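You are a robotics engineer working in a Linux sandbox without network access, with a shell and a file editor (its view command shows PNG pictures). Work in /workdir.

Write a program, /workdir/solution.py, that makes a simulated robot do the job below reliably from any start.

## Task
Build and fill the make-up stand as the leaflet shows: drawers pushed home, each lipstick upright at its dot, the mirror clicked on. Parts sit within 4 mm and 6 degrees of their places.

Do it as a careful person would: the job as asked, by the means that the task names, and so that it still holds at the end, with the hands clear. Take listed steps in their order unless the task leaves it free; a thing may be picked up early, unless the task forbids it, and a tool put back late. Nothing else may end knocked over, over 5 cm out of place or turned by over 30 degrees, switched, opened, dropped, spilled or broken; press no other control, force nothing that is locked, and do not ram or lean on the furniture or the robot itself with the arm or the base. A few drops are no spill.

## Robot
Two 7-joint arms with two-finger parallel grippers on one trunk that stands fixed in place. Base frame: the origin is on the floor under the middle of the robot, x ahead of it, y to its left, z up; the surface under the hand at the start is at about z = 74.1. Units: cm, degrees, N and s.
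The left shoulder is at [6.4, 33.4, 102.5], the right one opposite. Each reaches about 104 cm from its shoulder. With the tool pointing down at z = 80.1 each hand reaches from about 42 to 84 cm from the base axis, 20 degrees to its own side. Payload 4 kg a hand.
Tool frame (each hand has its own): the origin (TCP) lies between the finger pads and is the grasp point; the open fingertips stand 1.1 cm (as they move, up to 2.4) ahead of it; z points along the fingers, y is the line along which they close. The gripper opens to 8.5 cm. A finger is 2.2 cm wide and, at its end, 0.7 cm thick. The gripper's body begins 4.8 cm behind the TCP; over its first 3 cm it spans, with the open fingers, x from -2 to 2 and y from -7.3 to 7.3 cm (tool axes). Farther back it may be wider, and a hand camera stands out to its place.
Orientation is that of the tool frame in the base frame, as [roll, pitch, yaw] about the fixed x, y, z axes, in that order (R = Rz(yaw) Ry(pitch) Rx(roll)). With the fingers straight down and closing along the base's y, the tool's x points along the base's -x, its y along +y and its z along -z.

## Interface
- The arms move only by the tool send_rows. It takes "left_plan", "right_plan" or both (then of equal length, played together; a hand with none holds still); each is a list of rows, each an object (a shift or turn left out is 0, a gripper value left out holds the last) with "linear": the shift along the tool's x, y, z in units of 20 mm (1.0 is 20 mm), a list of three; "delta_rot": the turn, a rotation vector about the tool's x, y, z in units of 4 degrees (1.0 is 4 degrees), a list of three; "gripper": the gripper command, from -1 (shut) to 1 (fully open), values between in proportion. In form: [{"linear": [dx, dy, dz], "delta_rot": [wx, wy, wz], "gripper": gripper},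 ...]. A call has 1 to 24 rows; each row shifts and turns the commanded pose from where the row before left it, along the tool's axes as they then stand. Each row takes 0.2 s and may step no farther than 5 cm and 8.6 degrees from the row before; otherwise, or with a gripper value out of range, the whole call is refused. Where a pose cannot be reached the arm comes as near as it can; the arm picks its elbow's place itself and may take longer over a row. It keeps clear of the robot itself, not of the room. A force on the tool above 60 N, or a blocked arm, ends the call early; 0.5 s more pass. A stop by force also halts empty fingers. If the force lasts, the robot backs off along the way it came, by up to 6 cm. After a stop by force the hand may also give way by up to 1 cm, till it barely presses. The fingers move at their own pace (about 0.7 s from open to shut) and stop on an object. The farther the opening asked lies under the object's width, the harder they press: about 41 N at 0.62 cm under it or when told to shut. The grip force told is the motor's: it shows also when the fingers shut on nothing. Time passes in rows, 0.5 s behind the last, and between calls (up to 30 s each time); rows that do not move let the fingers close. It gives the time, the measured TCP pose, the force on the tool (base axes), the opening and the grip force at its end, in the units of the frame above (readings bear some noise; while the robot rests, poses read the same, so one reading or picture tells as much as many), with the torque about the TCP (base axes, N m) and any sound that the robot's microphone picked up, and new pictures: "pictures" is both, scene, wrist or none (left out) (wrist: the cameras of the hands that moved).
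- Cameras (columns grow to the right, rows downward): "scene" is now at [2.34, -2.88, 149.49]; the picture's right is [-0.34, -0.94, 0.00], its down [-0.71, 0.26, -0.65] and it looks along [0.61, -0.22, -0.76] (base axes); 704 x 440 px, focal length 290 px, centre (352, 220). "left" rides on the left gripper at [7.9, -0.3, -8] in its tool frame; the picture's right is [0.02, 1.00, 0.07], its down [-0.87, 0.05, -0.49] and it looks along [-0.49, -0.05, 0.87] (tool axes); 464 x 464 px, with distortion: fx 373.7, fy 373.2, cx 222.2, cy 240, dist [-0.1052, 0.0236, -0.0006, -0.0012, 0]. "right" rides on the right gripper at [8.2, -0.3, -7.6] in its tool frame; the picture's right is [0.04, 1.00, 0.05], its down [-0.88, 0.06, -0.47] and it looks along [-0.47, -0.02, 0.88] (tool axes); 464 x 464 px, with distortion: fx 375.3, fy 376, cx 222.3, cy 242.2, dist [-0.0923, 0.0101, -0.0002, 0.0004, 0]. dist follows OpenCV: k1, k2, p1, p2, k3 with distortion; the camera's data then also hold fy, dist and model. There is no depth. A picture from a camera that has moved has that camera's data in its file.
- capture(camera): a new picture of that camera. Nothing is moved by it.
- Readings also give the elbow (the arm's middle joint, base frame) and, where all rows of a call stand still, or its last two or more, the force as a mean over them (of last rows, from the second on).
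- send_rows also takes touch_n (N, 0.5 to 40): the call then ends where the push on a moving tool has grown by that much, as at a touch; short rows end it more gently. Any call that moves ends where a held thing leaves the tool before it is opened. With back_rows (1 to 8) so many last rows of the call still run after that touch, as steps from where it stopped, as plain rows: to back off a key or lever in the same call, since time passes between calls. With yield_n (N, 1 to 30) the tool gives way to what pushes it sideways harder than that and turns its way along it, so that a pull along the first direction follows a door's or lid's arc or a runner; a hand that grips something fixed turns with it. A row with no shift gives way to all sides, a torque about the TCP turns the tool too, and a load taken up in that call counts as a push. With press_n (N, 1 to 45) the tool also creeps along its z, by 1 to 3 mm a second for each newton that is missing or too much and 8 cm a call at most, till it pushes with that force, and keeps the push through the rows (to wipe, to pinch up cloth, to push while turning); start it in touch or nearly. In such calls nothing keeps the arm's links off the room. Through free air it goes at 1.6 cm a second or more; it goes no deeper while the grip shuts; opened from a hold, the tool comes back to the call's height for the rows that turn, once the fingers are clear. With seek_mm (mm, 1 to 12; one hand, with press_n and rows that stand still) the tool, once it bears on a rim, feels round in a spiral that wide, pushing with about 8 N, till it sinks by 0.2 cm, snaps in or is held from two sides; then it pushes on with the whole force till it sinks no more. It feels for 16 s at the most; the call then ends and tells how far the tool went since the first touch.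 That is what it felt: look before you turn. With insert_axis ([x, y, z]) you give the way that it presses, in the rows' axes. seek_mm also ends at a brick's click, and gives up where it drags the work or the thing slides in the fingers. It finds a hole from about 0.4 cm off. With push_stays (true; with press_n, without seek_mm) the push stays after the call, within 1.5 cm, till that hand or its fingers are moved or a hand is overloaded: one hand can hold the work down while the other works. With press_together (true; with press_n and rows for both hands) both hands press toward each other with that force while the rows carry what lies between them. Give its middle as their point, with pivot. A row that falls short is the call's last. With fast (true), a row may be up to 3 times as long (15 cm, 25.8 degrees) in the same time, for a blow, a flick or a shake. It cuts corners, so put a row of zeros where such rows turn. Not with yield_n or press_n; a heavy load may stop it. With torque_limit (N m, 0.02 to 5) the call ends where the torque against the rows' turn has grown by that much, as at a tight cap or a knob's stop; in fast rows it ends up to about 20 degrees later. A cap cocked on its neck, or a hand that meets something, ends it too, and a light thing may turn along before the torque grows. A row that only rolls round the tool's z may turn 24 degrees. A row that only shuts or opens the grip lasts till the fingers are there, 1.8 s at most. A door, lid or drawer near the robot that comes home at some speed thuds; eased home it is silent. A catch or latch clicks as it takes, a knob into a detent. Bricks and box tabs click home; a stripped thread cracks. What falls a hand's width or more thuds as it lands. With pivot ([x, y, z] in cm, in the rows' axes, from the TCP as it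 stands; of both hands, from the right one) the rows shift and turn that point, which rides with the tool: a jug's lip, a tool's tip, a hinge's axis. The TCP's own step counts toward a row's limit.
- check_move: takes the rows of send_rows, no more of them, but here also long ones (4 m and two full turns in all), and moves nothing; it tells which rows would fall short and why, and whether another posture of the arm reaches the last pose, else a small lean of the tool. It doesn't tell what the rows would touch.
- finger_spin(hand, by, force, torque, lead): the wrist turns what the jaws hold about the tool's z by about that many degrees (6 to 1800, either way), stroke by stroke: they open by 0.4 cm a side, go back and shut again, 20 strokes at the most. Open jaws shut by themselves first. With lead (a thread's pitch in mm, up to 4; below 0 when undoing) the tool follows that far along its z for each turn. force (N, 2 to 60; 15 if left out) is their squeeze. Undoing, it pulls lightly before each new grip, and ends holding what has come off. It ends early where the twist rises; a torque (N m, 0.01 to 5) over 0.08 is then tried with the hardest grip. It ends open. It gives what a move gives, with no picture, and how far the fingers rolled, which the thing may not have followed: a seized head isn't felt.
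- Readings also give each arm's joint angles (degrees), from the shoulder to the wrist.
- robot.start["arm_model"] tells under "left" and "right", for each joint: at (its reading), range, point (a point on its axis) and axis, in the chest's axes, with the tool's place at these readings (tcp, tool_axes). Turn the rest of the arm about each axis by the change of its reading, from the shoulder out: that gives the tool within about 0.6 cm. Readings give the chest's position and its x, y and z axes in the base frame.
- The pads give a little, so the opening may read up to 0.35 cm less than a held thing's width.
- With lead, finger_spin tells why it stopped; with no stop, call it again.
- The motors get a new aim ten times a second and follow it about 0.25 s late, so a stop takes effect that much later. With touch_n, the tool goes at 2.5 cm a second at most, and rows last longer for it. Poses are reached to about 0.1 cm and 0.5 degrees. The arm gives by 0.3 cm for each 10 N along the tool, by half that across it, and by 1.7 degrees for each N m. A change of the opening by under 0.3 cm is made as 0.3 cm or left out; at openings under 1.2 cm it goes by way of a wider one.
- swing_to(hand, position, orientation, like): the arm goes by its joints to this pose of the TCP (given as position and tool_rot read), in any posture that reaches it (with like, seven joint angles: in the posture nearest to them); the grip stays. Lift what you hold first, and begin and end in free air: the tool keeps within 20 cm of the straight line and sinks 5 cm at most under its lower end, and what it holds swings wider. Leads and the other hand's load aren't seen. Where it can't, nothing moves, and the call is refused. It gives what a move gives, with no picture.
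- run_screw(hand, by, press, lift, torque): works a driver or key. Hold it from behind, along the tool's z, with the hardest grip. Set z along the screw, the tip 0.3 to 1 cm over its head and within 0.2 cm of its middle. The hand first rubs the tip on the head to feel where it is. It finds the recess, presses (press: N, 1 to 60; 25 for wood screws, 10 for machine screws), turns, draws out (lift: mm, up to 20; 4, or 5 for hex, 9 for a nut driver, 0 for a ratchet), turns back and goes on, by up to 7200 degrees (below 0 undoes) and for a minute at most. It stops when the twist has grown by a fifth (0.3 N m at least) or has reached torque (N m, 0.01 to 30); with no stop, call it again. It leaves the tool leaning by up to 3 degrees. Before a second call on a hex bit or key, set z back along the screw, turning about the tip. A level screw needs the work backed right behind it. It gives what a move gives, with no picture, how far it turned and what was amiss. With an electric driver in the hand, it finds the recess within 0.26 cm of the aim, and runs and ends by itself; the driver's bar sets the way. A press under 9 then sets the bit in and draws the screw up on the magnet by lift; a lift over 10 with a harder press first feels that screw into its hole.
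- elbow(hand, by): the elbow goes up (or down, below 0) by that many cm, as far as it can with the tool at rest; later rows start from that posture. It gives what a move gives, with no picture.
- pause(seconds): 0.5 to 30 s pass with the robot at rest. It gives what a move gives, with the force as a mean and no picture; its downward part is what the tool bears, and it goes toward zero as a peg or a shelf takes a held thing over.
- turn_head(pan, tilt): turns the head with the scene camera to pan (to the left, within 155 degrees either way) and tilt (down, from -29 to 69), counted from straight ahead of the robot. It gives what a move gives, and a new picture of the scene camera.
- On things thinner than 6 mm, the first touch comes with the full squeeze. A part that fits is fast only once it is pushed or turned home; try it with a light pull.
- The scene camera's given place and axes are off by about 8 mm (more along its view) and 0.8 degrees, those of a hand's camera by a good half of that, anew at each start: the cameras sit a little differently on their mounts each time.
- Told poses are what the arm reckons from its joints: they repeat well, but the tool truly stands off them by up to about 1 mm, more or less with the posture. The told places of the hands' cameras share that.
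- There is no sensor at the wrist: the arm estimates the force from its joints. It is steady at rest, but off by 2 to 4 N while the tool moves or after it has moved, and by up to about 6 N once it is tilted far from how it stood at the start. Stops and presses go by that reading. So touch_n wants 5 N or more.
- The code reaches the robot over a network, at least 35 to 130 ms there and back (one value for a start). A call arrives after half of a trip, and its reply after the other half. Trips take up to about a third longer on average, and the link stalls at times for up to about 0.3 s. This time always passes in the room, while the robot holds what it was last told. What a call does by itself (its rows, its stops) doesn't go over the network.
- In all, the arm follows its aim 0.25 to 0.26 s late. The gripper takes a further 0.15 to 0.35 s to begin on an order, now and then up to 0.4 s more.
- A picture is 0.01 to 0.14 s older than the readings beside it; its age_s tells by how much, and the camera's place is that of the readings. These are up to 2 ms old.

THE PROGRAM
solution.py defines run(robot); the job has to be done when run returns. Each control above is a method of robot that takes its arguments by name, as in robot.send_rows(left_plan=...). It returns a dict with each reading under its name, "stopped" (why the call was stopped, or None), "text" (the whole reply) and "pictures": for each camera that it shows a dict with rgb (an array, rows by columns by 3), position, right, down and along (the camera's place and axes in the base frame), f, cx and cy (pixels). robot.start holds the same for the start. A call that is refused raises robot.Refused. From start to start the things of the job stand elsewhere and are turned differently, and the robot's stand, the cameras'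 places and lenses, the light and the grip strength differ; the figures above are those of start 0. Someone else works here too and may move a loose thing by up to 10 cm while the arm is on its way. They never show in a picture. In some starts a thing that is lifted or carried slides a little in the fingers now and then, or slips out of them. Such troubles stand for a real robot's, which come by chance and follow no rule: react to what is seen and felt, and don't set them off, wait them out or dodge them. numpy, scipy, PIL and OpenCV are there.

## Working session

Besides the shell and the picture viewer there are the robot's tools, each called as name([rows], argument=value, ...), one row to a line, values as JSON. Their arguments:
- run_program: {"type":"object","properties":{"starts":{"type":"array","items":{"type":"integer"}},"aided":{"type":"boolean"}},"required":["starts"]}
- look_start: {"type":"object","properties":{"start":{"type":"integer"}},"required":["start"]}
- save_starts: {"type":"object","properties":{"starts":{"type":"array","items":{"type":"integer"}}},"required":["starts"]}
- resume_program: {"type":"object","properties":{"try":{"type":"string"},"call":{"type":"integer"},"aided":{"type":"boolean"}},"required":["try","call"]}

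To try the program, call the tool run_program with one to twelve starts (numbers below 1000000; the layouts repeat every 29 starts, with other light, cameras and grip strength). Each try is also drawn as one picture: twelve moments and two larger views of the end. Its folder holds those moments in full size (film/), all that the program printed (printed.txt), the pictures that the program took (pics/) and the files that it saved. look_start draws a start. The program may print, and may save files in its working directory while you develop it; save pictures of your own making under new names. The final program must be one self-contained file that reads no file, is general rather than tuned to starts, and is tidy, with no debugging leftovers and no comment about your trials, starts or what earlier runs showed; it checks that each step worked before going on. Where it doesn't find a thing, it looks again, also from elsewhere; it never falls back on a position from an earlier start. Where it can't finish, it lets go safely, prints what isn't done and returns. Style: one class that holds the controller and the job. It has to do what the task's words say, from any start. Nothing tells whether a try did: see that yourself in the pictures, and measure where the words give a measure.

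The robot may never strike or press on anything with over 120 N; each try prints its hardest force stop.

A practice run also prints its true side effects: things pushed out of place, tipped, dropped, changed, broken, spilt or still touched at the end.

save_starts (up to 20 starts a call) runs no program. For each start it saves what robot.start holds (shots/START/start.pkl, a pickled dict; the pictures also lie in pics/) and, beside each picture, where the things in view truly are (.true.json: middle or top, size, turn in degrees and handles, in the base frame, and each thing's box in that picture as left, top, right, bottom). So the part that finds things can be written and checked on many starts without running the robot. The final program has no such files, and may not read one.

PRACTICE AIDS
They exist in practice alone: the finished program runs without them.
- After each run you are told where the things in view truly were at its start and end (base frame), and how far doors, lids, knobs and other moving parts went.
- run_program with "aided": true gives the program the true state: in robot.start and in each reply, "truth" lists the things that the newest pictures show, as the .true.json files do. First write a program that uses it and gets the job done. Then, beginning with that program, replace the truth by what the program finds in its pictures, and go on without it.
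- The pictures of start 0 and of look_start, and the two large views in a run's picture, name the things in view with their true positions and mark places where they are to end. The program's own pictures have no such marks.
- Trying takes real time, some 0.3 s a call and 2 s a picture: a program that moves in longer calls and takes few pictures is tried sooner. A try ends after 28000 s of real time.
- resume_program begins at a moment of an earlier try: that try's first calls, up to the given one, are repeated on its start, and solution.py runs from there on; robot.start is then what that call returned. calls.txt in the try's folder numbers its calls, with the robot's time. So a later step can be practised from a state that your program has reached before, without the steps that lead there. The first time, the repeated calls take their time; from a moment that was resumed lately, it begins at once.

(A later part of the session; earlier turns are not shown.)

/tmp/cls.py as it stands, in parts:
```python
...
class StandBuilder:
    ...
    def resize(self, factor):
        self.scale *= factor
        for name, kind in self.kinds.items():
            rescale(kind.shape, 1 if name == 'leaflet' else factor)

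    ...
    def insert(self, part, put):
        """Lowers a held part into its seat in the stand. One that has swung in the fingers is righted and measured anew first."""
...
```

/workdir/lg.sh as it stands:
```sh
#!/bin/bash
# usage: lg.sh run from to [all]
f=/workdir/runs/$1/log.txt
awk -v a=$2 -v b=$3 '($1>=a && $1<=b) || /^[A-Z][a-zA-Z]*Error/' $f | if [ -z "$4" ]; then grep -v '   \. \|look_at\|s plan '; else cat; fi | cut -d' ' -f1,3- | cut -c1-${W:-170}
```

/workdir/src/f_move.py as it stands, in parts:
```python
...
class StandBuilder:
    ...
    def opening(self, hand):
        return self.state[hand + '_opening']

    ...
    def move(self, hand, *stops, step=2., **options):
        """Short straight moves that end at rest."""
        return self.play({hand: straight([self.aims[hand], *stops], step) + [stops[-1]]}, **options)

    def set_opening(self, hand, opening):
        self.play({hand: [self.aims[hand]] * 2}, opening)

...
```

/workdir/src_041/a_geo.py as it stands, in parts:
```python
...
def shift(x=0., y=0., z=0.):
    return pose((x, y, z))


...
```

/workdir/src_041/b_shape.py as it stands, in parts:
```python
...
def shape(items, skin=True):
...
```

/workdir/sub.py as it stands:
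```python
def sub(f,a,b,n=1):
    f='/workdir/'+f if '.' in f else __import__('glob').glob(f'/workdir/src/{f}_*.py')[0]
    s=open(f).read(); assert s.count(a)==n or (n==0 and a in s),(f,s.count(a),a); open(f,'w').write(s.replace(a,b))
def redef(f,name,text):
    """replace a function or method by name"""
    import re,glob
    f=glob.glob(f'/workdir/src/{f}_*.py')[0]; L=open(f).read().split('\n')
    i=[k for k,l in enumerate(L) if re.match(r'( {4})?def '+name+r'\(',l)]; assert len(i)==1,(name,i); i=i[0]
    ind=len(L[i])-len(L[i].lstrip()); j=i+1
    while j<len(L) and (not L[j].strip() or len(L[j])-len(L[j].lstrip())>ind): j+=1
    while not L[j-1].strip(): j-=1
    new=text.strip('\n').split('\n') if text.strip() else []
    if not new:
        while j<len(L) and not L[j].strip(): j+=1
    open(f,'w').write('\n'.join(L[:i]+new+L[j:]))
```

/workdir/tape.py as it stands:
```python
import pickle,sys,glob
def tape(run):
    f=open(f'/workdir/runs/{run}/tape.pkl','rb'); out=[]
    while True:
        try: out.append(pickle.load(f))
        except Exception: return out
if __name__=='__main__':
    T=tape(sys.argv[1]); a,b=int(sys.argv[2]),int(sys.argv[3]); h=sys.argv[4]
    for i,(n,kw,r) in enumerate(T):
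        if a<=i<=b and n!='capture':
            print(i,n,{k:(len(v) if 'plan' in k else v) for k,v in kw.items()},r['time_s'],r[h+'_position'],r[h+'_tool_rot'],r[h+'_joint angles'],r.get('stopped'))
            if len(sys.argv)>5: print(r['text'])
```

resume_program(try="041_start43", call=179)

```text
start 43: the program ran to its end; ended at 407 s after 62 calls; force stops 0; side effects: mu back is still touched; picture: runs/043_start43/film.png
truly, at the start (base frame, cm): make-up stand base middle [56.1, 1.5, 74.1], turned -20.0 degrees; upright panel middle [70.4, 40.6, 77.5], turned 79.0 degrees; upright panel middle [70.7, 38.1, 77.5], turned 75.0 degrees; upright panel middle [68.8, 32.8, 77.5], turned 79.0 degrees; white back panel middle [71.2, 44.5, 77.1], turned -11.0 degrees; pink drawer middle [46.7, 23.6, 76.2], turned -97.0 degrees; pink drawer middle [71.3, 16.8, 76.2], turned -164.0 degrees; top deck middle [85.2, -15.5, 75.3], turned 123.0 degrees; ruby lipstick middle [60.4, -44.8, 77.0], turned -110.0 degrees; rose lipstick middle [62.5, -16.2, 77.0], turned -115.0 degrees; coral lipstick middle [44.7, -29.9, 77.0], turned 61.0 degrees; plum lipstick middle [61.5, -32.4, 77.0], turned -134.0 degrees; cocoa lipstick middle [57.2, -19.9, 77.0], turned 51.0 degrees; onyx lipstick middle [49.1, -18.6, 77.0], turned 126.0 degrees; black powder brush middle [42.1, -18.9, 80.5], turned 159.0 degrees; teal shadow brush middle [41.1, -23.3, 79.7], turned -134.0 degrees
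truly, at the end (base frame, cm): make-up stand base middle [50.3, -1.4, 74.1], turned -95.0 degrees; upright panel middle [50.4, -1.4, 77.7], turned 86.0 degrees; upright panel middle [49.5, -13.1, 77.7], turned 85.0 degrees; upright panel middle [51.3, 10.3, 77.7], turned -95.0 degrees; white back panel middle [75.0, 16.4, 79.2], turned 38.0 degrees; pink drawer middle [46.7, 23.6, 76.2], turned -97.0 degrees; pink drawer middle [71.3, 16.8, 76.2], turned -164.0 degrees; top deck middle [85.2, -15.5, 75.3], turned 123.0 degrees; ruby lipstick middle [60.4, -44.8, 77.0], turned -110.0 degrees; rose lipstick middle [62.5, -16.2, 77.0], turned -115.0 degrees; coral lipstick middle [44.7, -29.9, 77.0], turned 61.0 degrees; plum lipstick middle [61.5, -32.4, 77.0], turned -134.0 degrees; cocoa lipstick middle [57.2, -19.9, 77.0], turned 51.0 degrees; onyx lipstick middle [49.1, -18.6, 77.0], turned 126.0 degrees; black powder brush middle [42.1, -18.9, 80.5], turned 159.0 degrees; teal shadow brush middle [41.1, -23.3, 79.7], turned -134.0 degrees
timeError(self.state['stopped'].split(';')[0])
RuntimeError: stopped in row 1 (left hand): the held thing left the tool

calls 241 real 76
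```

```bash
cd /workdir && tail -42 runs/043_start43/log.txt | cut -c1-230; ls runs/043_start43 | head -40
```

```text
228 54s    . l 10 [58.39 20.22 93.81] err [-0.09 -0.03 -0.01] 0.27 F [1.5 -1.2 -0.2] open 8.52  
229 56s    . l 9 [56.8 14.36 92.57] err [-0.09 0 -0.04] 0.33 F [-0.5 -2.9 -0.2] open 8.52  
230 58s likeliest back panel 0.62 1 [70.73 21.14 79.22]
230 58s REFOUND back panel [70.73 21.14 79.22 89.7 0 38.1]
230 58s plan back panel None
230 61s plan back panel left [4 0 3.27] 0 8.89 8.50 right [5 0 4.4] 0 1.51 3.00 meet [54.48 3.43 91.85 -70.1 -8.4 -167.4] cost 34.50
230 61s CHOSEN back panel left [4 0 3.27] 0 8.89 8.50 right [5 0 4.4] 0 1.51 3.00 meet [54.48 3.43 91.85 -70.1 -8.4 -167.4] cost 34.50
231 63s    . l 2 [56.81 14.35 92.58] err [-0.08 -0.01 -0.03] 0.33 F [-0.5 -2.9 -0.2] open 8.52  
233 65s    . r 10 [66.72 -18.2 108.62] err [-0.01 0.04 0.03] 0.23 F [-0.4 -0.9 -0.6] open 8.52  
234 67s    . r 9 [43.87 -43.89 107.96] err [-0.13 0.11 -0.04] 0.41 F [-0.3 0.1 0] open 8.52  
236 68s    . l 10 [69.55 16.16 87.92] err [-0.03 -0.01 0.02] 0.13 F [0.2 -3.1 1] open 8.52  
236 68s ELBOW left [1 63 -46 46 40 83 110] [15 56 0 47 0 77 127]
238 71s measure back panel 0.91 [0 0.02 0 0.04 0.01 -0.06]
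239 72s    . l 5 [69.55 16.23 85.19] err [-0.08 0.01 0.01] 0.33 F [0.3 -2.3 0.1] open 8.52 {'touch_n': 20} 
240 74s    . l 4 [69.61 16.23 81.05] err [-0.02 0.04 0.07] 0.33 F [-0.6 -3.4 0.5] open 8.52 {'touch_n': 9} 
241 76s    . l 2 [69.85 16.21 81.97] err [0.22 0.02 0.99] 0.64 F [-0.5 -2.5 0.7] open 0.00  stopped in row 1 (left hand): the held thing left the tool
241 76s Traceback (most recent call last):
  File "solution.py", line 2412, in run
    builder.stock()
    ~~~~~~~~~~~~~^^
  File "solution.py", line 2396, in stock
    self.advance()
    ~~~~~~~~~~~~^^
  File "solution.py", line 2136, in advance
    return self.carry_out(self.plan)
           ~~~~~~~~~~~~~~^^^^^^^^^^^
  File "solution.py", line 2095, in carry_out
    self.fetch(plan)
    ~~~~~~~~~~^^^^^^
  File "solution.py", line 1638, in fetch
    self.grasp(part, plan.take)
    ~~~~~~~~~~^^^^^^^^^^^^^^^^^
  File "solution.py", line 1611, in grasp
    self.set_opening(hand, 0)
    ~~~~~~~~~~~~~~~~^^^^^^^^^
  File "solution.py", line 1007, in set_opening
    self.play({hand: [self.aims[hand]] * 2}, opening)
    ~~~~~~~~~^^^^^^^^^^^^^^^^^^^^^^^^^^^^^^^^^^^^^^^^
  File "solution.py", line 999, in play
    raise RuntimeError(self.state['stopped'].split(';')[0])
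RuntimeError: stopped in row 1 (left hand): the held thing left the tool

calls.txt
film
film.png
fit_0217_base.jpg
fit_0223_drawer.jpg
fit_0230_refound.jpg
fit_0238_back.jpg
fits
fits.pkl
log.txt
pics
printed.txt
solution.py
tape.pkl
```

```bash
cd /workdir && python - <<'EOF'
import cv2,numpy as np,glob
a=cv2.imread('runs/043_start43/fit_0238_back.jpg'); print(sorted(glob.glob('runs/043_start43/film/*')))
b=cv2.imread(sorted(glob.glob('runs/043_start43/film/*'))[-1]); b=cv2.resize(b,(int(b.shape[1]*700/b.shape[0]),700))
cv2.imwrite('v/a.jpg',np.hstack([cv2.resize(a,(700,700)),b]))
EOF
python tape.py 043_start43 60 62 left | cut -c1-300; grep -l "CHOSEN back panel.*3.27" runs/*/log.txt
```

```text
['runs/043_start43/film/00_0s.png', 'runs/043_start43/film/01_18s.png', 'runs/043_start43/film/02_58s.png', 'runs/043_start43/film/03_80s.png', 'runs/043_start43/film/04_102s.png', 'runs/043_start43/film/05_146s.png', 'runs/043_start43/film/06_174s.png', 'runs/043_start43/film/07_209s.png', 'runs/043_start43/film/08_248s.png', 'runs/043_start43/film/09_310s.png', 'runs/043_start43/film/10_364s.png', 'runs/043_start43/film/11_407s.png']
60 send_rows {'left_plan': 5, 'touch_n': 20} 402.6 [69.55, 16.23, 85.19] [-179.7, 0.1, -142.1] [10.7, 58.1, -10.9, 48.8, 9.5, 73.5, 122.8] None
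61 send_rows {'left_plan': 4, 'touch_n': 9} 405.0 [69.61, 16.23, 81.05] [-179.7, 0.1, -142.1] [10.6, 60.5, -10.8, 51.4, 10.0, 68.5, 122.4] None
62 send_rows {'left_plan': 2} 406.9 [69.85, 16.21, 81.97] [-179.1, 0.1, -141.9] [10.3, 59.9, -11.1, 51.0, 9.8, 69.0, 122.6] stopped in row 1 (left hand): the held thing left the tool; the commanded pose is now the measured one
runs/032_start11/log.txt
runs/038_start53/log.txt
runs/043_start43/log.txt
```

View /workdir/v/a.jpg

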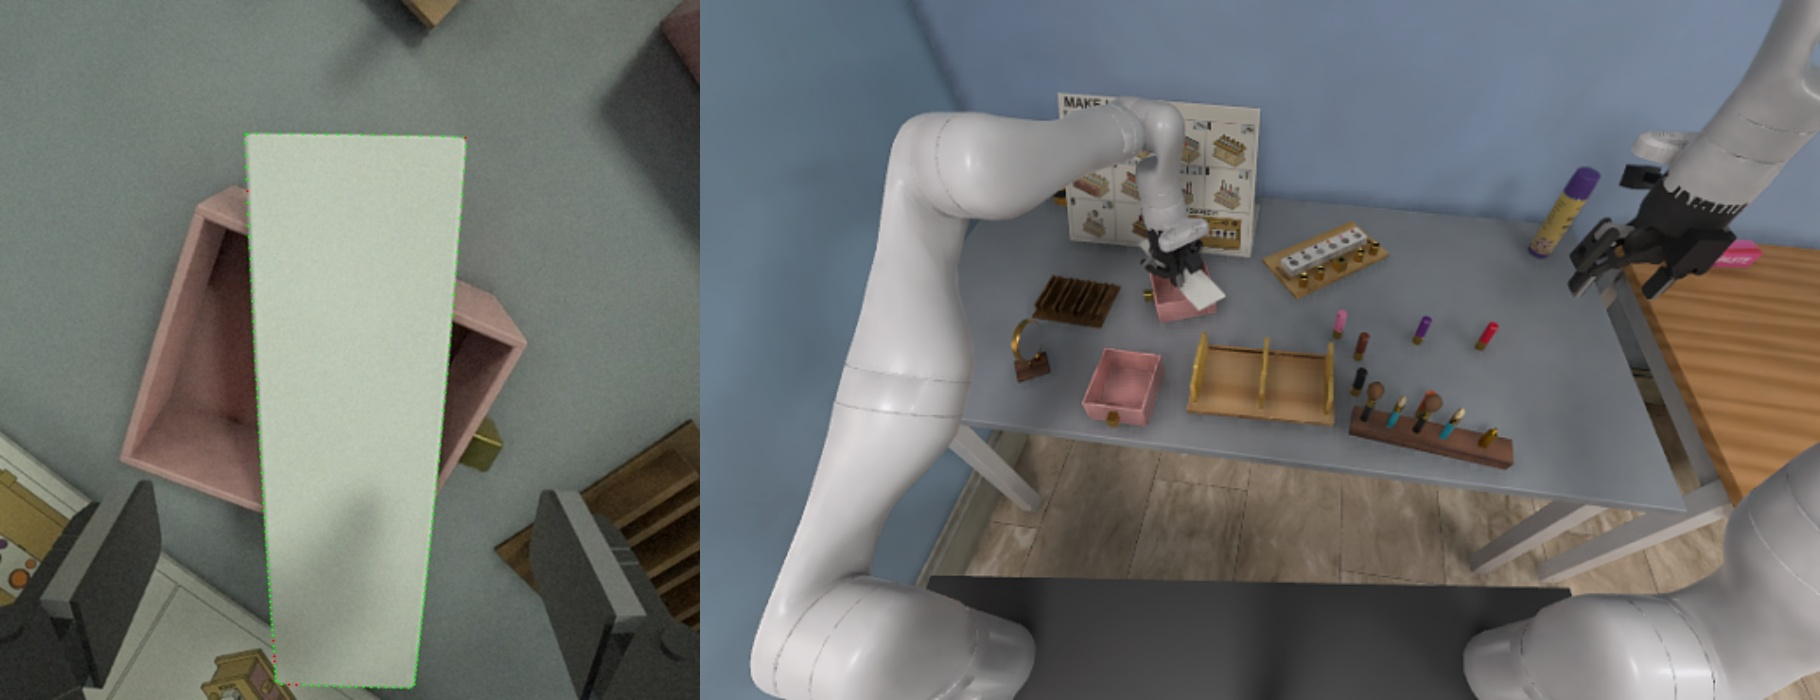

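```bash
cd /workdir && for f in $(grep -l -E "CHOSEN (back panel.*3.27|upright.*3.7)\]" runs/*/log.txt); do echo == $f; grep -m1 "calibrated" $f | cut -c1-50; grep -A26 -E "CHOSEN (back panel.*3.27|upright.*3.7)\]" $f | grep -E "CHOSEN|MISHAP|measure|touch_n|open [0-7]" | head -8 | cut -c1-190; grep REFOUND $f | cut -c1-90; done
```

```text
== runs/030_start26/log.txt
22 68s calibrated 24.62 73.69 [-0.16 0.26 -1.01 0.
220 538s CHOSEN upright left [0 4.2 3.7] -105 30.11 5.80 right [0 0 5.2] -10 1.61 3.10 meet [61.2 3.08 91.02 33.3 64.6 -38.3] cost 55.51
221 541s    . l 2 [45.56 12.69 95.06] err [-0.02 0.19 0.03] 0.32 F [1.2 -1.8 2.2] open 5.83  
224 545s    . l 34 [52.92 36.91 83.26] err [0.02 0.22 0.06] 0.21 F [1.3 0.3 0.5] open 5.83  
225 546s measure upright 0.78 [0.02 -0.04 -0.04 0.01 0.02 -0.06]
226 547s    . l 6 [53.72 36.19 80.52] err [0.06 0.13 -0.03] 0.24 F [1.3 1.3 1.7] open 5.83  
227 547s    . l 2 [53.62 36.16 80.57] err [0 0.19 0] 0.41 F [1.5 1 0.2] open 5.83  
228 548s    . l 2 [53.68 36.07 80.58] err [0.03 0.17 0.03] 0.66 F [1 1.4 0.1] open 5.83  
229 550s    . l 4 [54.74 35.16 76.59] err [0 0.15 0] 0.40 F [0.5 0.3 0.4] open 5.83 {'touch_n': 9} 
164 446s REFOUND upright [59.16 31.37 75.35 179.2 77.3 -91.2]
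== runs/038_start53/log.txt
22 50s calibrated 24.42 73.28 [-0.31 0.64 -0.35 -0
308 490s CHOSEN back panel left [-8 0 3.27] 15 40.06 8.40 right [-5 0 4.4] -10 2.02 3.00 meet [61.26 1.73 90.99 -52.3 -14.3 -156.9] cost 65.56
312 495s measure back panel 0.82 [0.01 -0.06 -0.01 0.19 -0.08 -0.12]
314 497s    . l 4 [69.28 43.82 75.6] err [0.02 0.04 0.05] 0.26 F [0.8 0.4 3.3] open 8.50 {'touch_n': 9} 
315 499s    . l 2 [69.53 43.91 76.51] err [0.27 0.13 0.96] 0.65 F [2.2 0.8 3.9] open 0.00  stopped in row 1 (left hand): the held thing left the tool
315 499s MISHAP stopped in row 1 (left hand): the held thing left the tool work>advance>carry_out>fetch>grasp>set_opening>play
317 502s    . l 15 [43.98 57.01 107.93] err [-0.02 0.11 -0.07] 0.14 F [1.1 0.3 1] open 0.00  
378 569s CHOSEN back panel left [-8 0 3.27] 0 23.33 8.40 right [-5 0 5.5] 0 1.81 3.00 meet [61.6 2.06 90.1 -47.2 1 -155.5] cost 47.56
385 578s measure back panel 0.84 [0 -0.03 0 0.12 -0.02 0.18]
256 426s REFOUND back panel [58.39 61.07 73.73 0.2 0 35.3]
308 488s REFOUND back panel [61.85 44.5 73.6 85.1 0.1 17.1]
366 553s REFOUND drawer [63.69 31.24 73.35 0 0.1 -80.2]
378 567s REFOUND back panel [62.93 42.75 73.59 89.4 0 8.5]
569 830s REFOUND drawer [61.96 31.44 73.35 -0.1 -0.1 -77]
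996 1471s REFOUND mirror [97.45 71.84 73.66 24.5 2.6 -121.2]
== runs/041_start47/log.txt
22 52s calibrated 25.53 73.86 [-0.54 -0.33 0.38 0.
377 996s CHOSEN upright right [0 -4.2 3.7] 105 10.34 8.00 left [0 2 5.2] -30 3.67 3.20 meet [68.36 1.3 94.58 89.4 -9.9 -81.4] cost 38.49
380 1000s    . l 11 [62.77 20.66 109.11] err [0.06 0.05 0.04] 0.10 F [-0.4 -0.8 -1] open 3.16  
381 1001s    . l 9 [43.99 47.45 108.02] err [-0.01 0 0.02] 0.25 F [1.2 0.5 1.6] open 3.16  
385 1005s measure upright 0.64 [-0.01 0.01 0 0.07 0.07 0.24]
387 1007s    . r 4 [59.87 9.85 76.8] err [-0.12 0.15 0.1] 0.16 F [-0.9 -3.1 1.9] open 8.00 {'touch_n': 9} 
388 1009s    . r 2 [59.88 9.86 76.82] err [-0.11 0.16 0.12] 0.16 F [-0.9 -3.1 1.9] open 5.64  
389 1011s    . r 7 [59.83 9.85 79.75] err [-0.16 0.15 0.05] 0.16 F [-0.4 -2.5 -1] open 5.64 {'touch_n': 40} 
391 1014s    . r 10 [58.04 5.81 83.68] err [-0.14 0.09 0.14] 0.14 F [-1.5 -1.3 0.3] open 5.64  
158 376s REFOUND upright [62.8 5.59 75.47 -62 88.4 120.5]
263 641s REFOUND upright [55.57 6.73 75.41 -78.2 78.6 -82.9]
== runs/043_start43/log.txt
230 61s CHOSEN back panel left [4 0 3.27] 0 8.89 8.50 right [5 0 4.4] 0 1.51 3.00 meet [54.48 3.43 91.85 -70.1 -8.4 -167.4] cost 34.50
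238 71s measure back panel 0.91 [0 0.02 0 0.04 0.01 -0.06]
239 72s    . l 5 [69.55 16.23 85.19] err [-0.08 0.01 0.01] 0.33 F [0.3 -2.3 0.1] open 8.52 {'touch_n': 20} 
240 74s    . l 4 [69.61 16.23 81.05] err [-0.02 0.04 0.07] 0.33 F [-0.6 -3.4 0.5] open 8.52 {'touch_n': 9} 
241 76s    . l 2 [69.85 16.21 81.97] err [0.22 0.02 0.99] 0.64 F [-0.5 -2.5 0.7] open 0.00  stopped in row 1 (left hand): the held thing left the tool
230 58s REFOUND back panel [70.73 21.14 79.22 89.7 0 38.1]
```

```bash
cd /workdir && W=190 ./lg.sh 038_start53 378 415 all | cut -c1-190; W=190 ./lg.sh 030_start26 229 240 all | cut -c1-190; grep -A30 -E "CHOSEN back panel.*3.27" runs/032_start11/log.txt | cut -c1-190 | head -40
```

```text
378 likeliest back panel 0.54 1 [62.93 42.75 73.54]
378 REFOUND back panel [62.93 42.75 73.59 89.4 0 8.5]
378 POINT 4
378 plan back panel None
378 plan back panel left [-8 0 3.27] 0 23.33 8.40 right [-5 0 5.5] 0 1.81 3.00 meet [61.6 2.06 90.1 -47.2 1 -155.5] cost 47.56
378 CHOSEN back panel left [-8 0 3.27] 0 23.33 8.40 right [-5 0 5.5] 0 1.81 3.00 meet [61.6 2.06 90.1 -47.2 1 -155.5] cost 47.56
379    . l 2 [43.98 56.93 107.92] err [-0.02 0.03 -0.08] 0.24 F [0.4 -0.3 0.5] open 8.47  
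382    . r 28 [44.09 -44.03 107.98] err [0.09 -0.03 -0.02] 0.37 F [0.9 1.2 -1.1] open 8.47  
384    . l 14 [70.68 40.95 82.35] err [0.01 0.01 -0.05] 0.23 F [-0.6 -0.1 1.7] open 8.47  
385 measure back panel 0.84 [0 -0.03 0 0.12 -0.02 0.18]
386    . l 6 [70.56 40.9 79.46] err [0.09 0.03 -0.08] 0.23 F [0.6 -1.4 2.3] open 8.47  
387    . l 4 [70.53 40.86 75.31] err [0.03 0.01 -0.03] 0.23 F [0.7 -0.1 2.6] open 8.47 {'touch_n': 9} 
388    . l 2 [70.49 40.89 75.33] err [-0.01 0.04 -0.01] 0.31 F [-0.8 0.4 1.4] open 6.09  
389    . l 5 [70.57 40.88 78.37] err [0.07 0.03 0.03] 0.18 F [0.9 0.3 0.4] open 6.09  
391    . l 14 [68.62 4.16 93.57] err [-0.07 -0.01 0] 0.29 F [1.1 -0.3 4] open 6.09  
391 ELBOW left [-11 49 -40 80 -10 30 -27] [10 42 0 81 -54 43 3]
393 look_at right 10.63
395    . r 10 [57.28 -16.4 106.04] err [0 -0.02 -0.09] 0.20 F [1.3 0.8 3.6] open 8.47  
396 measure back panel 0.76 [-0.09 -0.16 0.03 -0.32 -0.31 -0.6] [0.01 0 0.01 0 0.03 0.02]
397    . r 2 [57.27 -16.4 106.08] err [-0.01 -0.02 -0.05] 0.20 F [1.2 0.8 3.6] open 1.99  
399    . r 8 [61.42 -8.82 99.17] err [0.01 -0.01 -0.16] 0.36 F [1.7 0.8 1.6] open 1.99  
400 measure back panel 0.92 [-0.11 -0.06 0 -0.73 -0.76 0.05]
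401    . r 5 [60.81 -6.96 97.29] err [-0.03 -0.05 -0.12] 0.19 F [1.4 -0.6 1.2] open 1.99  
402    . r 4 [59.49 -4.09 94.51] err [-0.04 -0.02 -0.1] 0.17 F [2.3 1.6 2.7] open 1.99 {'touch_n': 9} 
403    . r 2 [59.49 -4.09 94.55] err [-0.04 -0.02 -0.06] 0.08 F [1.2 1.8 2.7] open 0.56  
404    . l 2 [68.67 4.2 93.59] err [-0.02 0.03 0.02] 0.20 F [2.6 0.5 4.1] open 7.24  
405    . l 7 [66.61 8.54 98.71] err [-0.06 0.06 0] 0.20 F [1 -0.1 3.8] open 7.24  
407    . l 17 [43.88 56.95 107.96] err [-0.12 0.05 -0.04] 0.22 F [0.3 -0.9 1.1] open 7.24  
409    . r 12 [50.36 7.62 82.78] err [-0.1 -0.01 -0.11] 0.33 F [0.6 -2 -0.6] open 0.56  
410 look_at left 22.29
412    . l 15 [50.28 26.1 89.27] err [-0.1 0.08 0] 0.19 F [2.3 -1.2 5.7] open 7.24  
413    . l 2 [50.28 26.1 89.24] err [-0.1 0.08 -0.03] 0.13 F [2.1 -1.3 5.4] open 8.50  
414 measure back panel 0.81 [-0.03 0.05 0.06 0.41 -0.99 0.01] base 0.65 [-0.01 0.08 0.01 0.04 -0.01 -0.04] [-0.02 -0.05 0.05 0 -0.01 0.06]
415    . r 4 [50.49 8.41 81.28] err [-0.05 -0.06 -0.14] 0.40 F [0.4 0.9 0.7] open 0.56  
229    . l 4 [54.74 35.16 76.59] err [0 0.15 0] 0.40 F [0.5 0.3 0.4] open 5.83 {'touch_n': 9} 
230    . l 2 [54.73 35.17 76.62] err [-0.01 0.16 0.03] 0.40 F [0.5 0.3 0.5] open 5.43  
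231    . l 5 [54.72 35.18 79.65] err [-0.02 0.17 0.06] 0.40 F [1.1 0.9 -0.9] open 5.43  
232    . r 17 [44.05 -43.92 108.14] err [0.05 0.08 0.14] 0.22 F [1.7 -0.2 0.6] open 8.53  
235    . l 27 [65.44 2.19 95.1] err [-0.01 0.12 -0.06] 0.22 F [0.2 0.4 -0.6] open 5.43  
236 look_at right 16.45
238    . r 12 [62.28 -14.57 100.77] err [0.03 0.06 0.1] 0.18 F [-0.5 1.1 1.2] open 8.53  
239 measure upright 0.81 [0.02 -0.01 -0.03 0.62 0.31 0.35] [0.02 0 -0.01 0 0.02 0]
240    . r 2 [62.28 -14.54 100.77] err [0.03 0.09 0.1] 0.24 F [-0.7 1.3 1.8] open 2.08  
188 389s CHOSEN back panel left [5 0 5.5] 10 1.21 3.00 left [5 0 5.5] 10 2.06 3.00 meet None cost 3.27
189 393s    . l 2 [44.45 64.93 87.7] err [0.16 0 0.06] 0.55 F [-0.6 0 0.1] open 2.92  
191 394s    . l 6 [52.79 61.14 88.75] err [0.16 -0.04 0.1] 0.30 F [0 -0.3 -0.5] open 2.92  
192 396s measure back panel 0.86 [0 0 0 0 0.02 0]
192 396s POINT 4
192 396s plan back panel left [5 0 4.4] 0 1.01 3.00 left [5 0 4.4] 0 1.98 3.00 meet None cost 2.99
192 396s CHOSEN back panel left [5 0 4.4] 0 1.01 3.00 left [5 0 4.4] 0 1.98 3.00 meet None cost 2.99
193 397s    . l 2 [52.77 61.15 88.75] err [0.14 -0.03 0.1] 0.30 F [0 -0.3 -0.5] open 2.92  
195 398s    . l 5 [46.36 64.09 87.75] err [0.14 -0.02 0.06] 0.25 F [0.2 0.5 0] open 2.92  
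196 400s measure back panel 0.80 [0.01 0 0 0 -0.03 -0.01]
196 400s POINT 4
196 401s plan back panel left [5 0 5.5] 10 1.15 3.00 left [5 0 5.5] 10 2.01 3.00 meet None cost 3.16
196 401s CHOSEN back panel left [5 0 5.5] 10 1.15 3.00 left [5 0 5.5] 10 2.01 3.00 meet None cost 3.16
197 402s    . l 2 [46.36 64.09 87.75] err [0.14 -0.02 0.06] 0.25 F [0.4 0.5 -0.1] open 2.92  
199 403s    . l 5 [52.77 61.19 88.69] err [0.15 -0.01 0.03] 0.39 F [-0.1 0.5 -0.6] open 2.92  
200 405s measure back panel 0.86 [-0.01 0 0 0 0.04 0]
200 405s POINT 4
200 405s plan back panel left [5 0 4.4] 0 1.01 3.00 left [5 0 4.4] 0 2.00 3.00 meet None cost 3.01
200 405s CHOSEN back panel left [5 0 4.4] 0 1.01 3.00 left [5 0 4.4] 0 2.00 3.00 meet None cost 3.01
201 407s    . l 2 [52.76 61.19 88.7] err [0.14 -0.01 0.04] 0.48 F [0 0.3 -0.5] open 2.92  
203 408s    . l 5 [45.44 64.55 87.78] err [0.13 0.03 0.09] 0.43 F [1.3 0.1 -0.4] open 2.92  
204 409s measure back panel 0.78 [0.02 0 0 0 -0.05 0]
204 409s POINT 4
204 410s plan back panel left [5 0 5.5] 10 1.17 3.00 left [5 0 5.5] 10 2.03 3.00 meet None cost 3.21
204 410s CHOSEN back panel left [5 0 5.5] 10 1.17 3.00 left [5 0 5.5] 10 2.03 3.00 meet None cost 3.21
205 411s    . l 2 [45.44 64.54 87.78] err [0.13 0.02 0.09] 0.43 F [1.2 0.1 -0.3] open 2.92  
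207 412s    . l 5 [52.75 61.19 88.78] err [0.14 0 0.09] 0.47 F [0.4 -1.3 -2] open 2.92  
208 414s measure back panel 0.85 [-0.01 0 0 0 0.03 0]
208 414s POINT 4
208 414s plan back panel left [5 0 4.4] 0 1.03 3.00 left [5 0 4.4] 0 2.00 3.00 meet None cost 3.03
208 414s CHOSEN back panel left [5 0 4.4] 0 1.03 3.00 left [5 0 4.4] 0 2.00 3.00 meet None cost 3.03
```

```bash
cd /workdir && cat > /tmp/e7.py <<'EOF'
import sys; sys.path.insert(0,'/workdir')
from sub import *
sub('j','''        self.set_opening(hand, 0)
        if abs(self.opening(hand) + .1''','''        if hold.grip.width > 5:  # a lying panel offers only its edges, so the fingers feel their way down beside them
            self.set_opening(hand, hold.grip.width + .5)
            self.move(hand, goal @ lead @ shift(z=.6), step=.08, touch_n=5)
        self.set_opening(hand, 0)
        if abs(self.opening(hand) + .1''')
EOF
python /tmp/e7.py && python build.py stock && echo /workdir/runs/041_start43/state_179.pkl > resume.txt
```

```text
2418 lines
```

resume_program(try="041_start43", call=179)

```text
start 43: the program ran to its end; ended at 380 s after 50 calls; force stops 0; side effects: none; picture: runs/044_start43/film.png
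truly, at the start (base frame, cm): make-up stand base middle [56.1, 1.5, 74.1], turned -20.0 degrees; upright panel middle [70.4, 40.6, 77.5], turned 79.0 degrees; upright panel middle [70.7, 38.1, 77.5], turned 75.0 degrees; upright panel middle [68.8, 32.8, 77.5], turned 79.0 degrees; white back panel middle [71.2, 44.5, 77.1], turned -11.0 degrees; pink drawer middle [46.7, 23.6, 76.2], turned -97.0 degrees; pink drawer middle [71.3, 16.8, 76.2], turned -164.0 degrees; top deck middle [85.2, -15.5, 75.3], turned 123.0 degrees; ruby lipstick middle [60.4, -44.8, 77.0], turned -110.0 degrees; rose lipstick middle [62.5, -16.2, 77.0], turned -115.0 degrees; coral lipstick middle [44.7, -29.9, 77.0], turned 61.0 degrees; plum lipstick middle [61.5, -32.4, 77.0], turned -134.0 degrees; cocoa lipstick middle [57.2, -19.9, 77.0], turned 51.0 degrees; onyx lipstick middle [49.1, -18.6, 77.0], turned 126.0 degrees; black powder brush middle [42.1, -18.9, 80.5], turned 159.0 degrees; teal shadow brush middle [41.1, -23.3, 79.7], turned -134.0 degrees
truly, at the end (base frame, cm): make-up stand base middle [50.3, -1.4, 74.1], turned -95.0 degrees; upright panel middle [50.4, -1.4, 77.7], turned 86.0 degrees; upright panel middle [49.5, -13.1, 77.7], turned 85.0 degrees; upright panel middle [51.3, 10.3, 77.7], turned -95.0 degrees; white back panel middle [46.6, 48.8, 74.1], turned 4.0 degrees; pink drawer middle [46.7, 23.6, 76.2], turned -97.0 degrees; pink drawer middle [71.3, 16.8, 76.2], turned -164.0 degrees; top deck middle [85.2, -15.5, 75.3], turned 123.0 degrees; ruby lipstick middle [60.4, -44.8, 77.0], turned -110.0 degrees; rose lipstick middle [62.5, -16.2, 77.0], turned -115.0 degrees; coral lipstick middle [44.7, -29.9, 77.0], turned 61.0 degrees; plum lipstick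 middle [61.5, -32.4, 77.0], turned -134.0 degrees; cocoa lipstick middle [57.2, -19.9, 77.0], turned 51.0 degrees; onyx lipstick middle [49.1, -18.6, 77.0], turned 126.0 degrees; black powder brush middle [42.1, -18.9, 80.5], turned 159.0 degrees; teal shadow brush middle [41.1, -23.3, 79.7], turned -134.0 degrees
ide
    raise RuntimeError(f'no hand can put the {item.name} aside')
RuntimeError: no hand can put the back panel aside

calls 229 real 71
```

```bash
cd /workdir && grep -v "   \. " runs/044_start43/log.txt | cut -c1-200 | tail -50; head -12 runs/044_start43/log.txt | cut -c1-200; head -8 runs/043_start43/log.txt | cut -c1-200
```

```text
216 42s look_at left 40.10
217 43s still base 0.75 1184.23 [-0.01 0.02 -0.01 0.03 -0.12 -0.04]
217 43s measure base 0.75 [0.01 -0.02 0.03 -0.03 0.05 -0.01] [0.01 0.03 0.03 0.05 -0.03 -0.01] [-0.05 -0.01 -0.03 -0.05 0.03 0.04] [0 0.03 0.06 0.04 -0.03 -0.02]
217 43s still upright 0.72 379.61 [-0.06 -0.04 -0.01 -0.14 0.32 0.14]
217 44s still upright 0.78 348.32 [-0.04 0 0.01 -0.04 0.39 0.01]
217 44s still upright 0.76 324.89 [0.01 -0.01 -0.09 0.25 1.83 0.72]
217 44s still deck 0.70 1851.45 [-0.04 0.03 0.07 0.32 -0.06 0.07]
217 44s still drawer 0.79 1212.86 [-0.03 0.04 -0.04 0.16 0.11 -0.02]
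217 44s still drawer 0.80 928.21 [0.08 0.04 0.04 0.09 -0.1 -0.12]
217 44s still ruby lipstick 0.76 155.12 [0 -0.03 0.09 -0.2 0.39 0]
217 44s still rose lipstick 0.75 309.01 [-0.01 -0.08 0.05 -0.28 0.1 0]
217 44s still coral lipstick 0.79 159.23 [0.02 -0.03 -0.03 -0.09 -0.22 0]
217 44s still plum lipstick 0.72 196.22 [-0.01 -0.05 0.06 -0.26 0.24 0]
217 44s still cocoa lipstick 0.73 267.74 [-0.02 -0.06 0.05 -0.53 0.22 0]
217 44s still onyx lipstick 0.70 250.55 [0.02 -0.02 -0.01 0.29 -0.23 0]
217 44s still powder brush 0.79 153.43 [0 0.01 0.08 -0.09 0.17 0]
217 44s still powder brush 0.79 72.12 [-0.02 0 0.02 0.31 0.39 0]
217 44s still shadow brush 0.85 51.87 [-0.01 -0.01 0.02 0.34 0.49 0]
217 44s still shadow brush 0.84 95.64 [-0.03 -0.01 0.05 -0.04 0.33 0]
217 44s still mirror 0.64 254.98 [-0.03 -0.03 0.04 -0.17 0.5 0.17]
217 44s still post 0.76 30.49 [-0.06 -0.1 -0.01 -0.14 -0.12 -0.28]
217 44s look_at left 4.30
220 47s look_at right 4.39
223 49s look_at right 11.01
225 51s ELBOW right [63 49 36 78 -5 50 -33] [44 45 0 77 28 54 -56]
227 53s ELBOW right [90 51 48 94 26 17 -77] [62 43 0 92 79 41 -113]
229 66s likeliest back panel 0.56 52 [86.41 13.81 73.55]
229 66s REFOUND back panel [86.41 13.81 73.9 28.9 1.6 83.1]
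229 66s plan back panel None
229 68s plan back panel None
229 69s plan back panel None
229 70s plan back panel None
229 71s plan back panel None
229 71s Traceback (most recent call last):
  File "solution.py", line 2415, in run
    builder.stock()
    ~~~~~~~~~~~~~^^
  File "solution.py", line 2399, in stock
    self.advance()
    ~~~~~~~~~~~~^^
  File "solution.py", line 2133, in advance
    self.plan = self.plan_aside(blockers[0]) if blockers else self.plan_step()
                                                              ~~~~~~~~~~~~~~^^
  File "solution.py", line 2075, in plan_step
    return self.plan_aside(min(blockers, key=lambda item: item.shape.radius))
           ~~~~~~~~~~~~~~~^^^^^^^^^^^^^^^^^^^^^^^^^^^^^^^^^^^^^^^^^^^^^^^^^^^
  File "solution.py", line 1955, in plan_aside
    raise RuntimeError(f'no hand can put the {item.name} aside')
RuntimeError: no hand can put the back panel aside

0 0s resumed /workdir/runs/041_start43/state_179.pkl
181 4s    . l 8 [61.87 26.02 109.09] err [-0.07 0.07 -0.03] 0.25 F [0.6 -2.2 -0.8] open 0.60  
182 6s    . l 7 [44.03 44.05 108.03] err [0.03 0.05 0.03] 0.22 F [1.5 -2.4 -0.7] open 0.60  
184 9s    . r 10 [44.96 -25.52 105.84] err [0.03 -0.02 0.01] 0.27 F [0.9 1.5 1.1] open 8.52  
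185 11s    . r 10 [43.5 -34.91 104.82] err [0 0.04 -0.02] 0.25 F [-1.6 1.3 1.2] open 8.52  
186 12s    . r 8 [43.98 -43.94 108] err [-0.02 0.06 0] 0.33 F [-1.6 0.4 -0.2] open 8.52  
187 14s    . l 12 [66.06 7.94 111.38] err [0.06 -0.06 -0.07] 0.22 F [0.7 -2.1 -0.4] open 8.52   heard: thud
187 14s    . r 7 [65.96 -51.96 111.48] err [-0.04 0.04 0.03] 0.14 F [-0.8 -1.9 0.4] open 8.52   heard: thud
190 17s    . l 5 [66.04 28.05 111.41] err [0.04 0.05 -0.04] 0.40 F [-0.1 -2.8 0.1] open 8.52  
190 17s    . r 5 [65.97 -34.04 111.47] err [-0.03 -0.04 0.02] 0.32 F [-1.8 -2.6 0.6] open 8.52  
193 19s    . l 4 [66.05 44.01 111.38] err [0.05 0.01 -0.07] 0.16 F [0.7 -2.5 0.7] open 8.52  
193 19s    . r 6 [65.97 -12.04 111.52] err [-0.03 -0.04 0.07] 0.22 F [-0.5 -0.9 -0.2] open 8.52  
0 0s resumed /workdir/runs/041_start43/state_179.pkl
181 3s    . l 8 [61.9 25.97 109.17] err [-0.04 0.02 0.05] 0.28 F [0.2 -2.7 -0.5] open 0.00  
182 5s    . l 7 [43.93 44.02 108] err [-0.07 0.02 0] 0.22 F [1.6 -2.3 0.1] open 0.00  
184 7s    . r 10 [44.87 -25.54 105.78] err [-0.06 -0.04 -0.05] 0.33 F [1.2 1.1 0.7] open 8.52  
185 8s    . r 10 [43.45 -35.01 104.81] err [-0.05 -0.06 -0.03] 0.16 F [-0.2 0.8 1] open 8.52  
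186 10s    . r 8 [43.91 -44.02 107.95] err [-0.09 -0.02 -0.05] 0.47 F [-1.6 -0.1 0.1] open 8.52  
187 12s    . l 12 [65.97 8.17 111.43] err [-0.03 0.17 -0.02] 0.14 F [0.9 -4 0.3] open 8.52  
187 12s    . r 7 [65.96 -51.99 111.45] err [-0.04 0.01 0] 0.22 F [-1.5 -2.2 -0.4] open 8.52  
```

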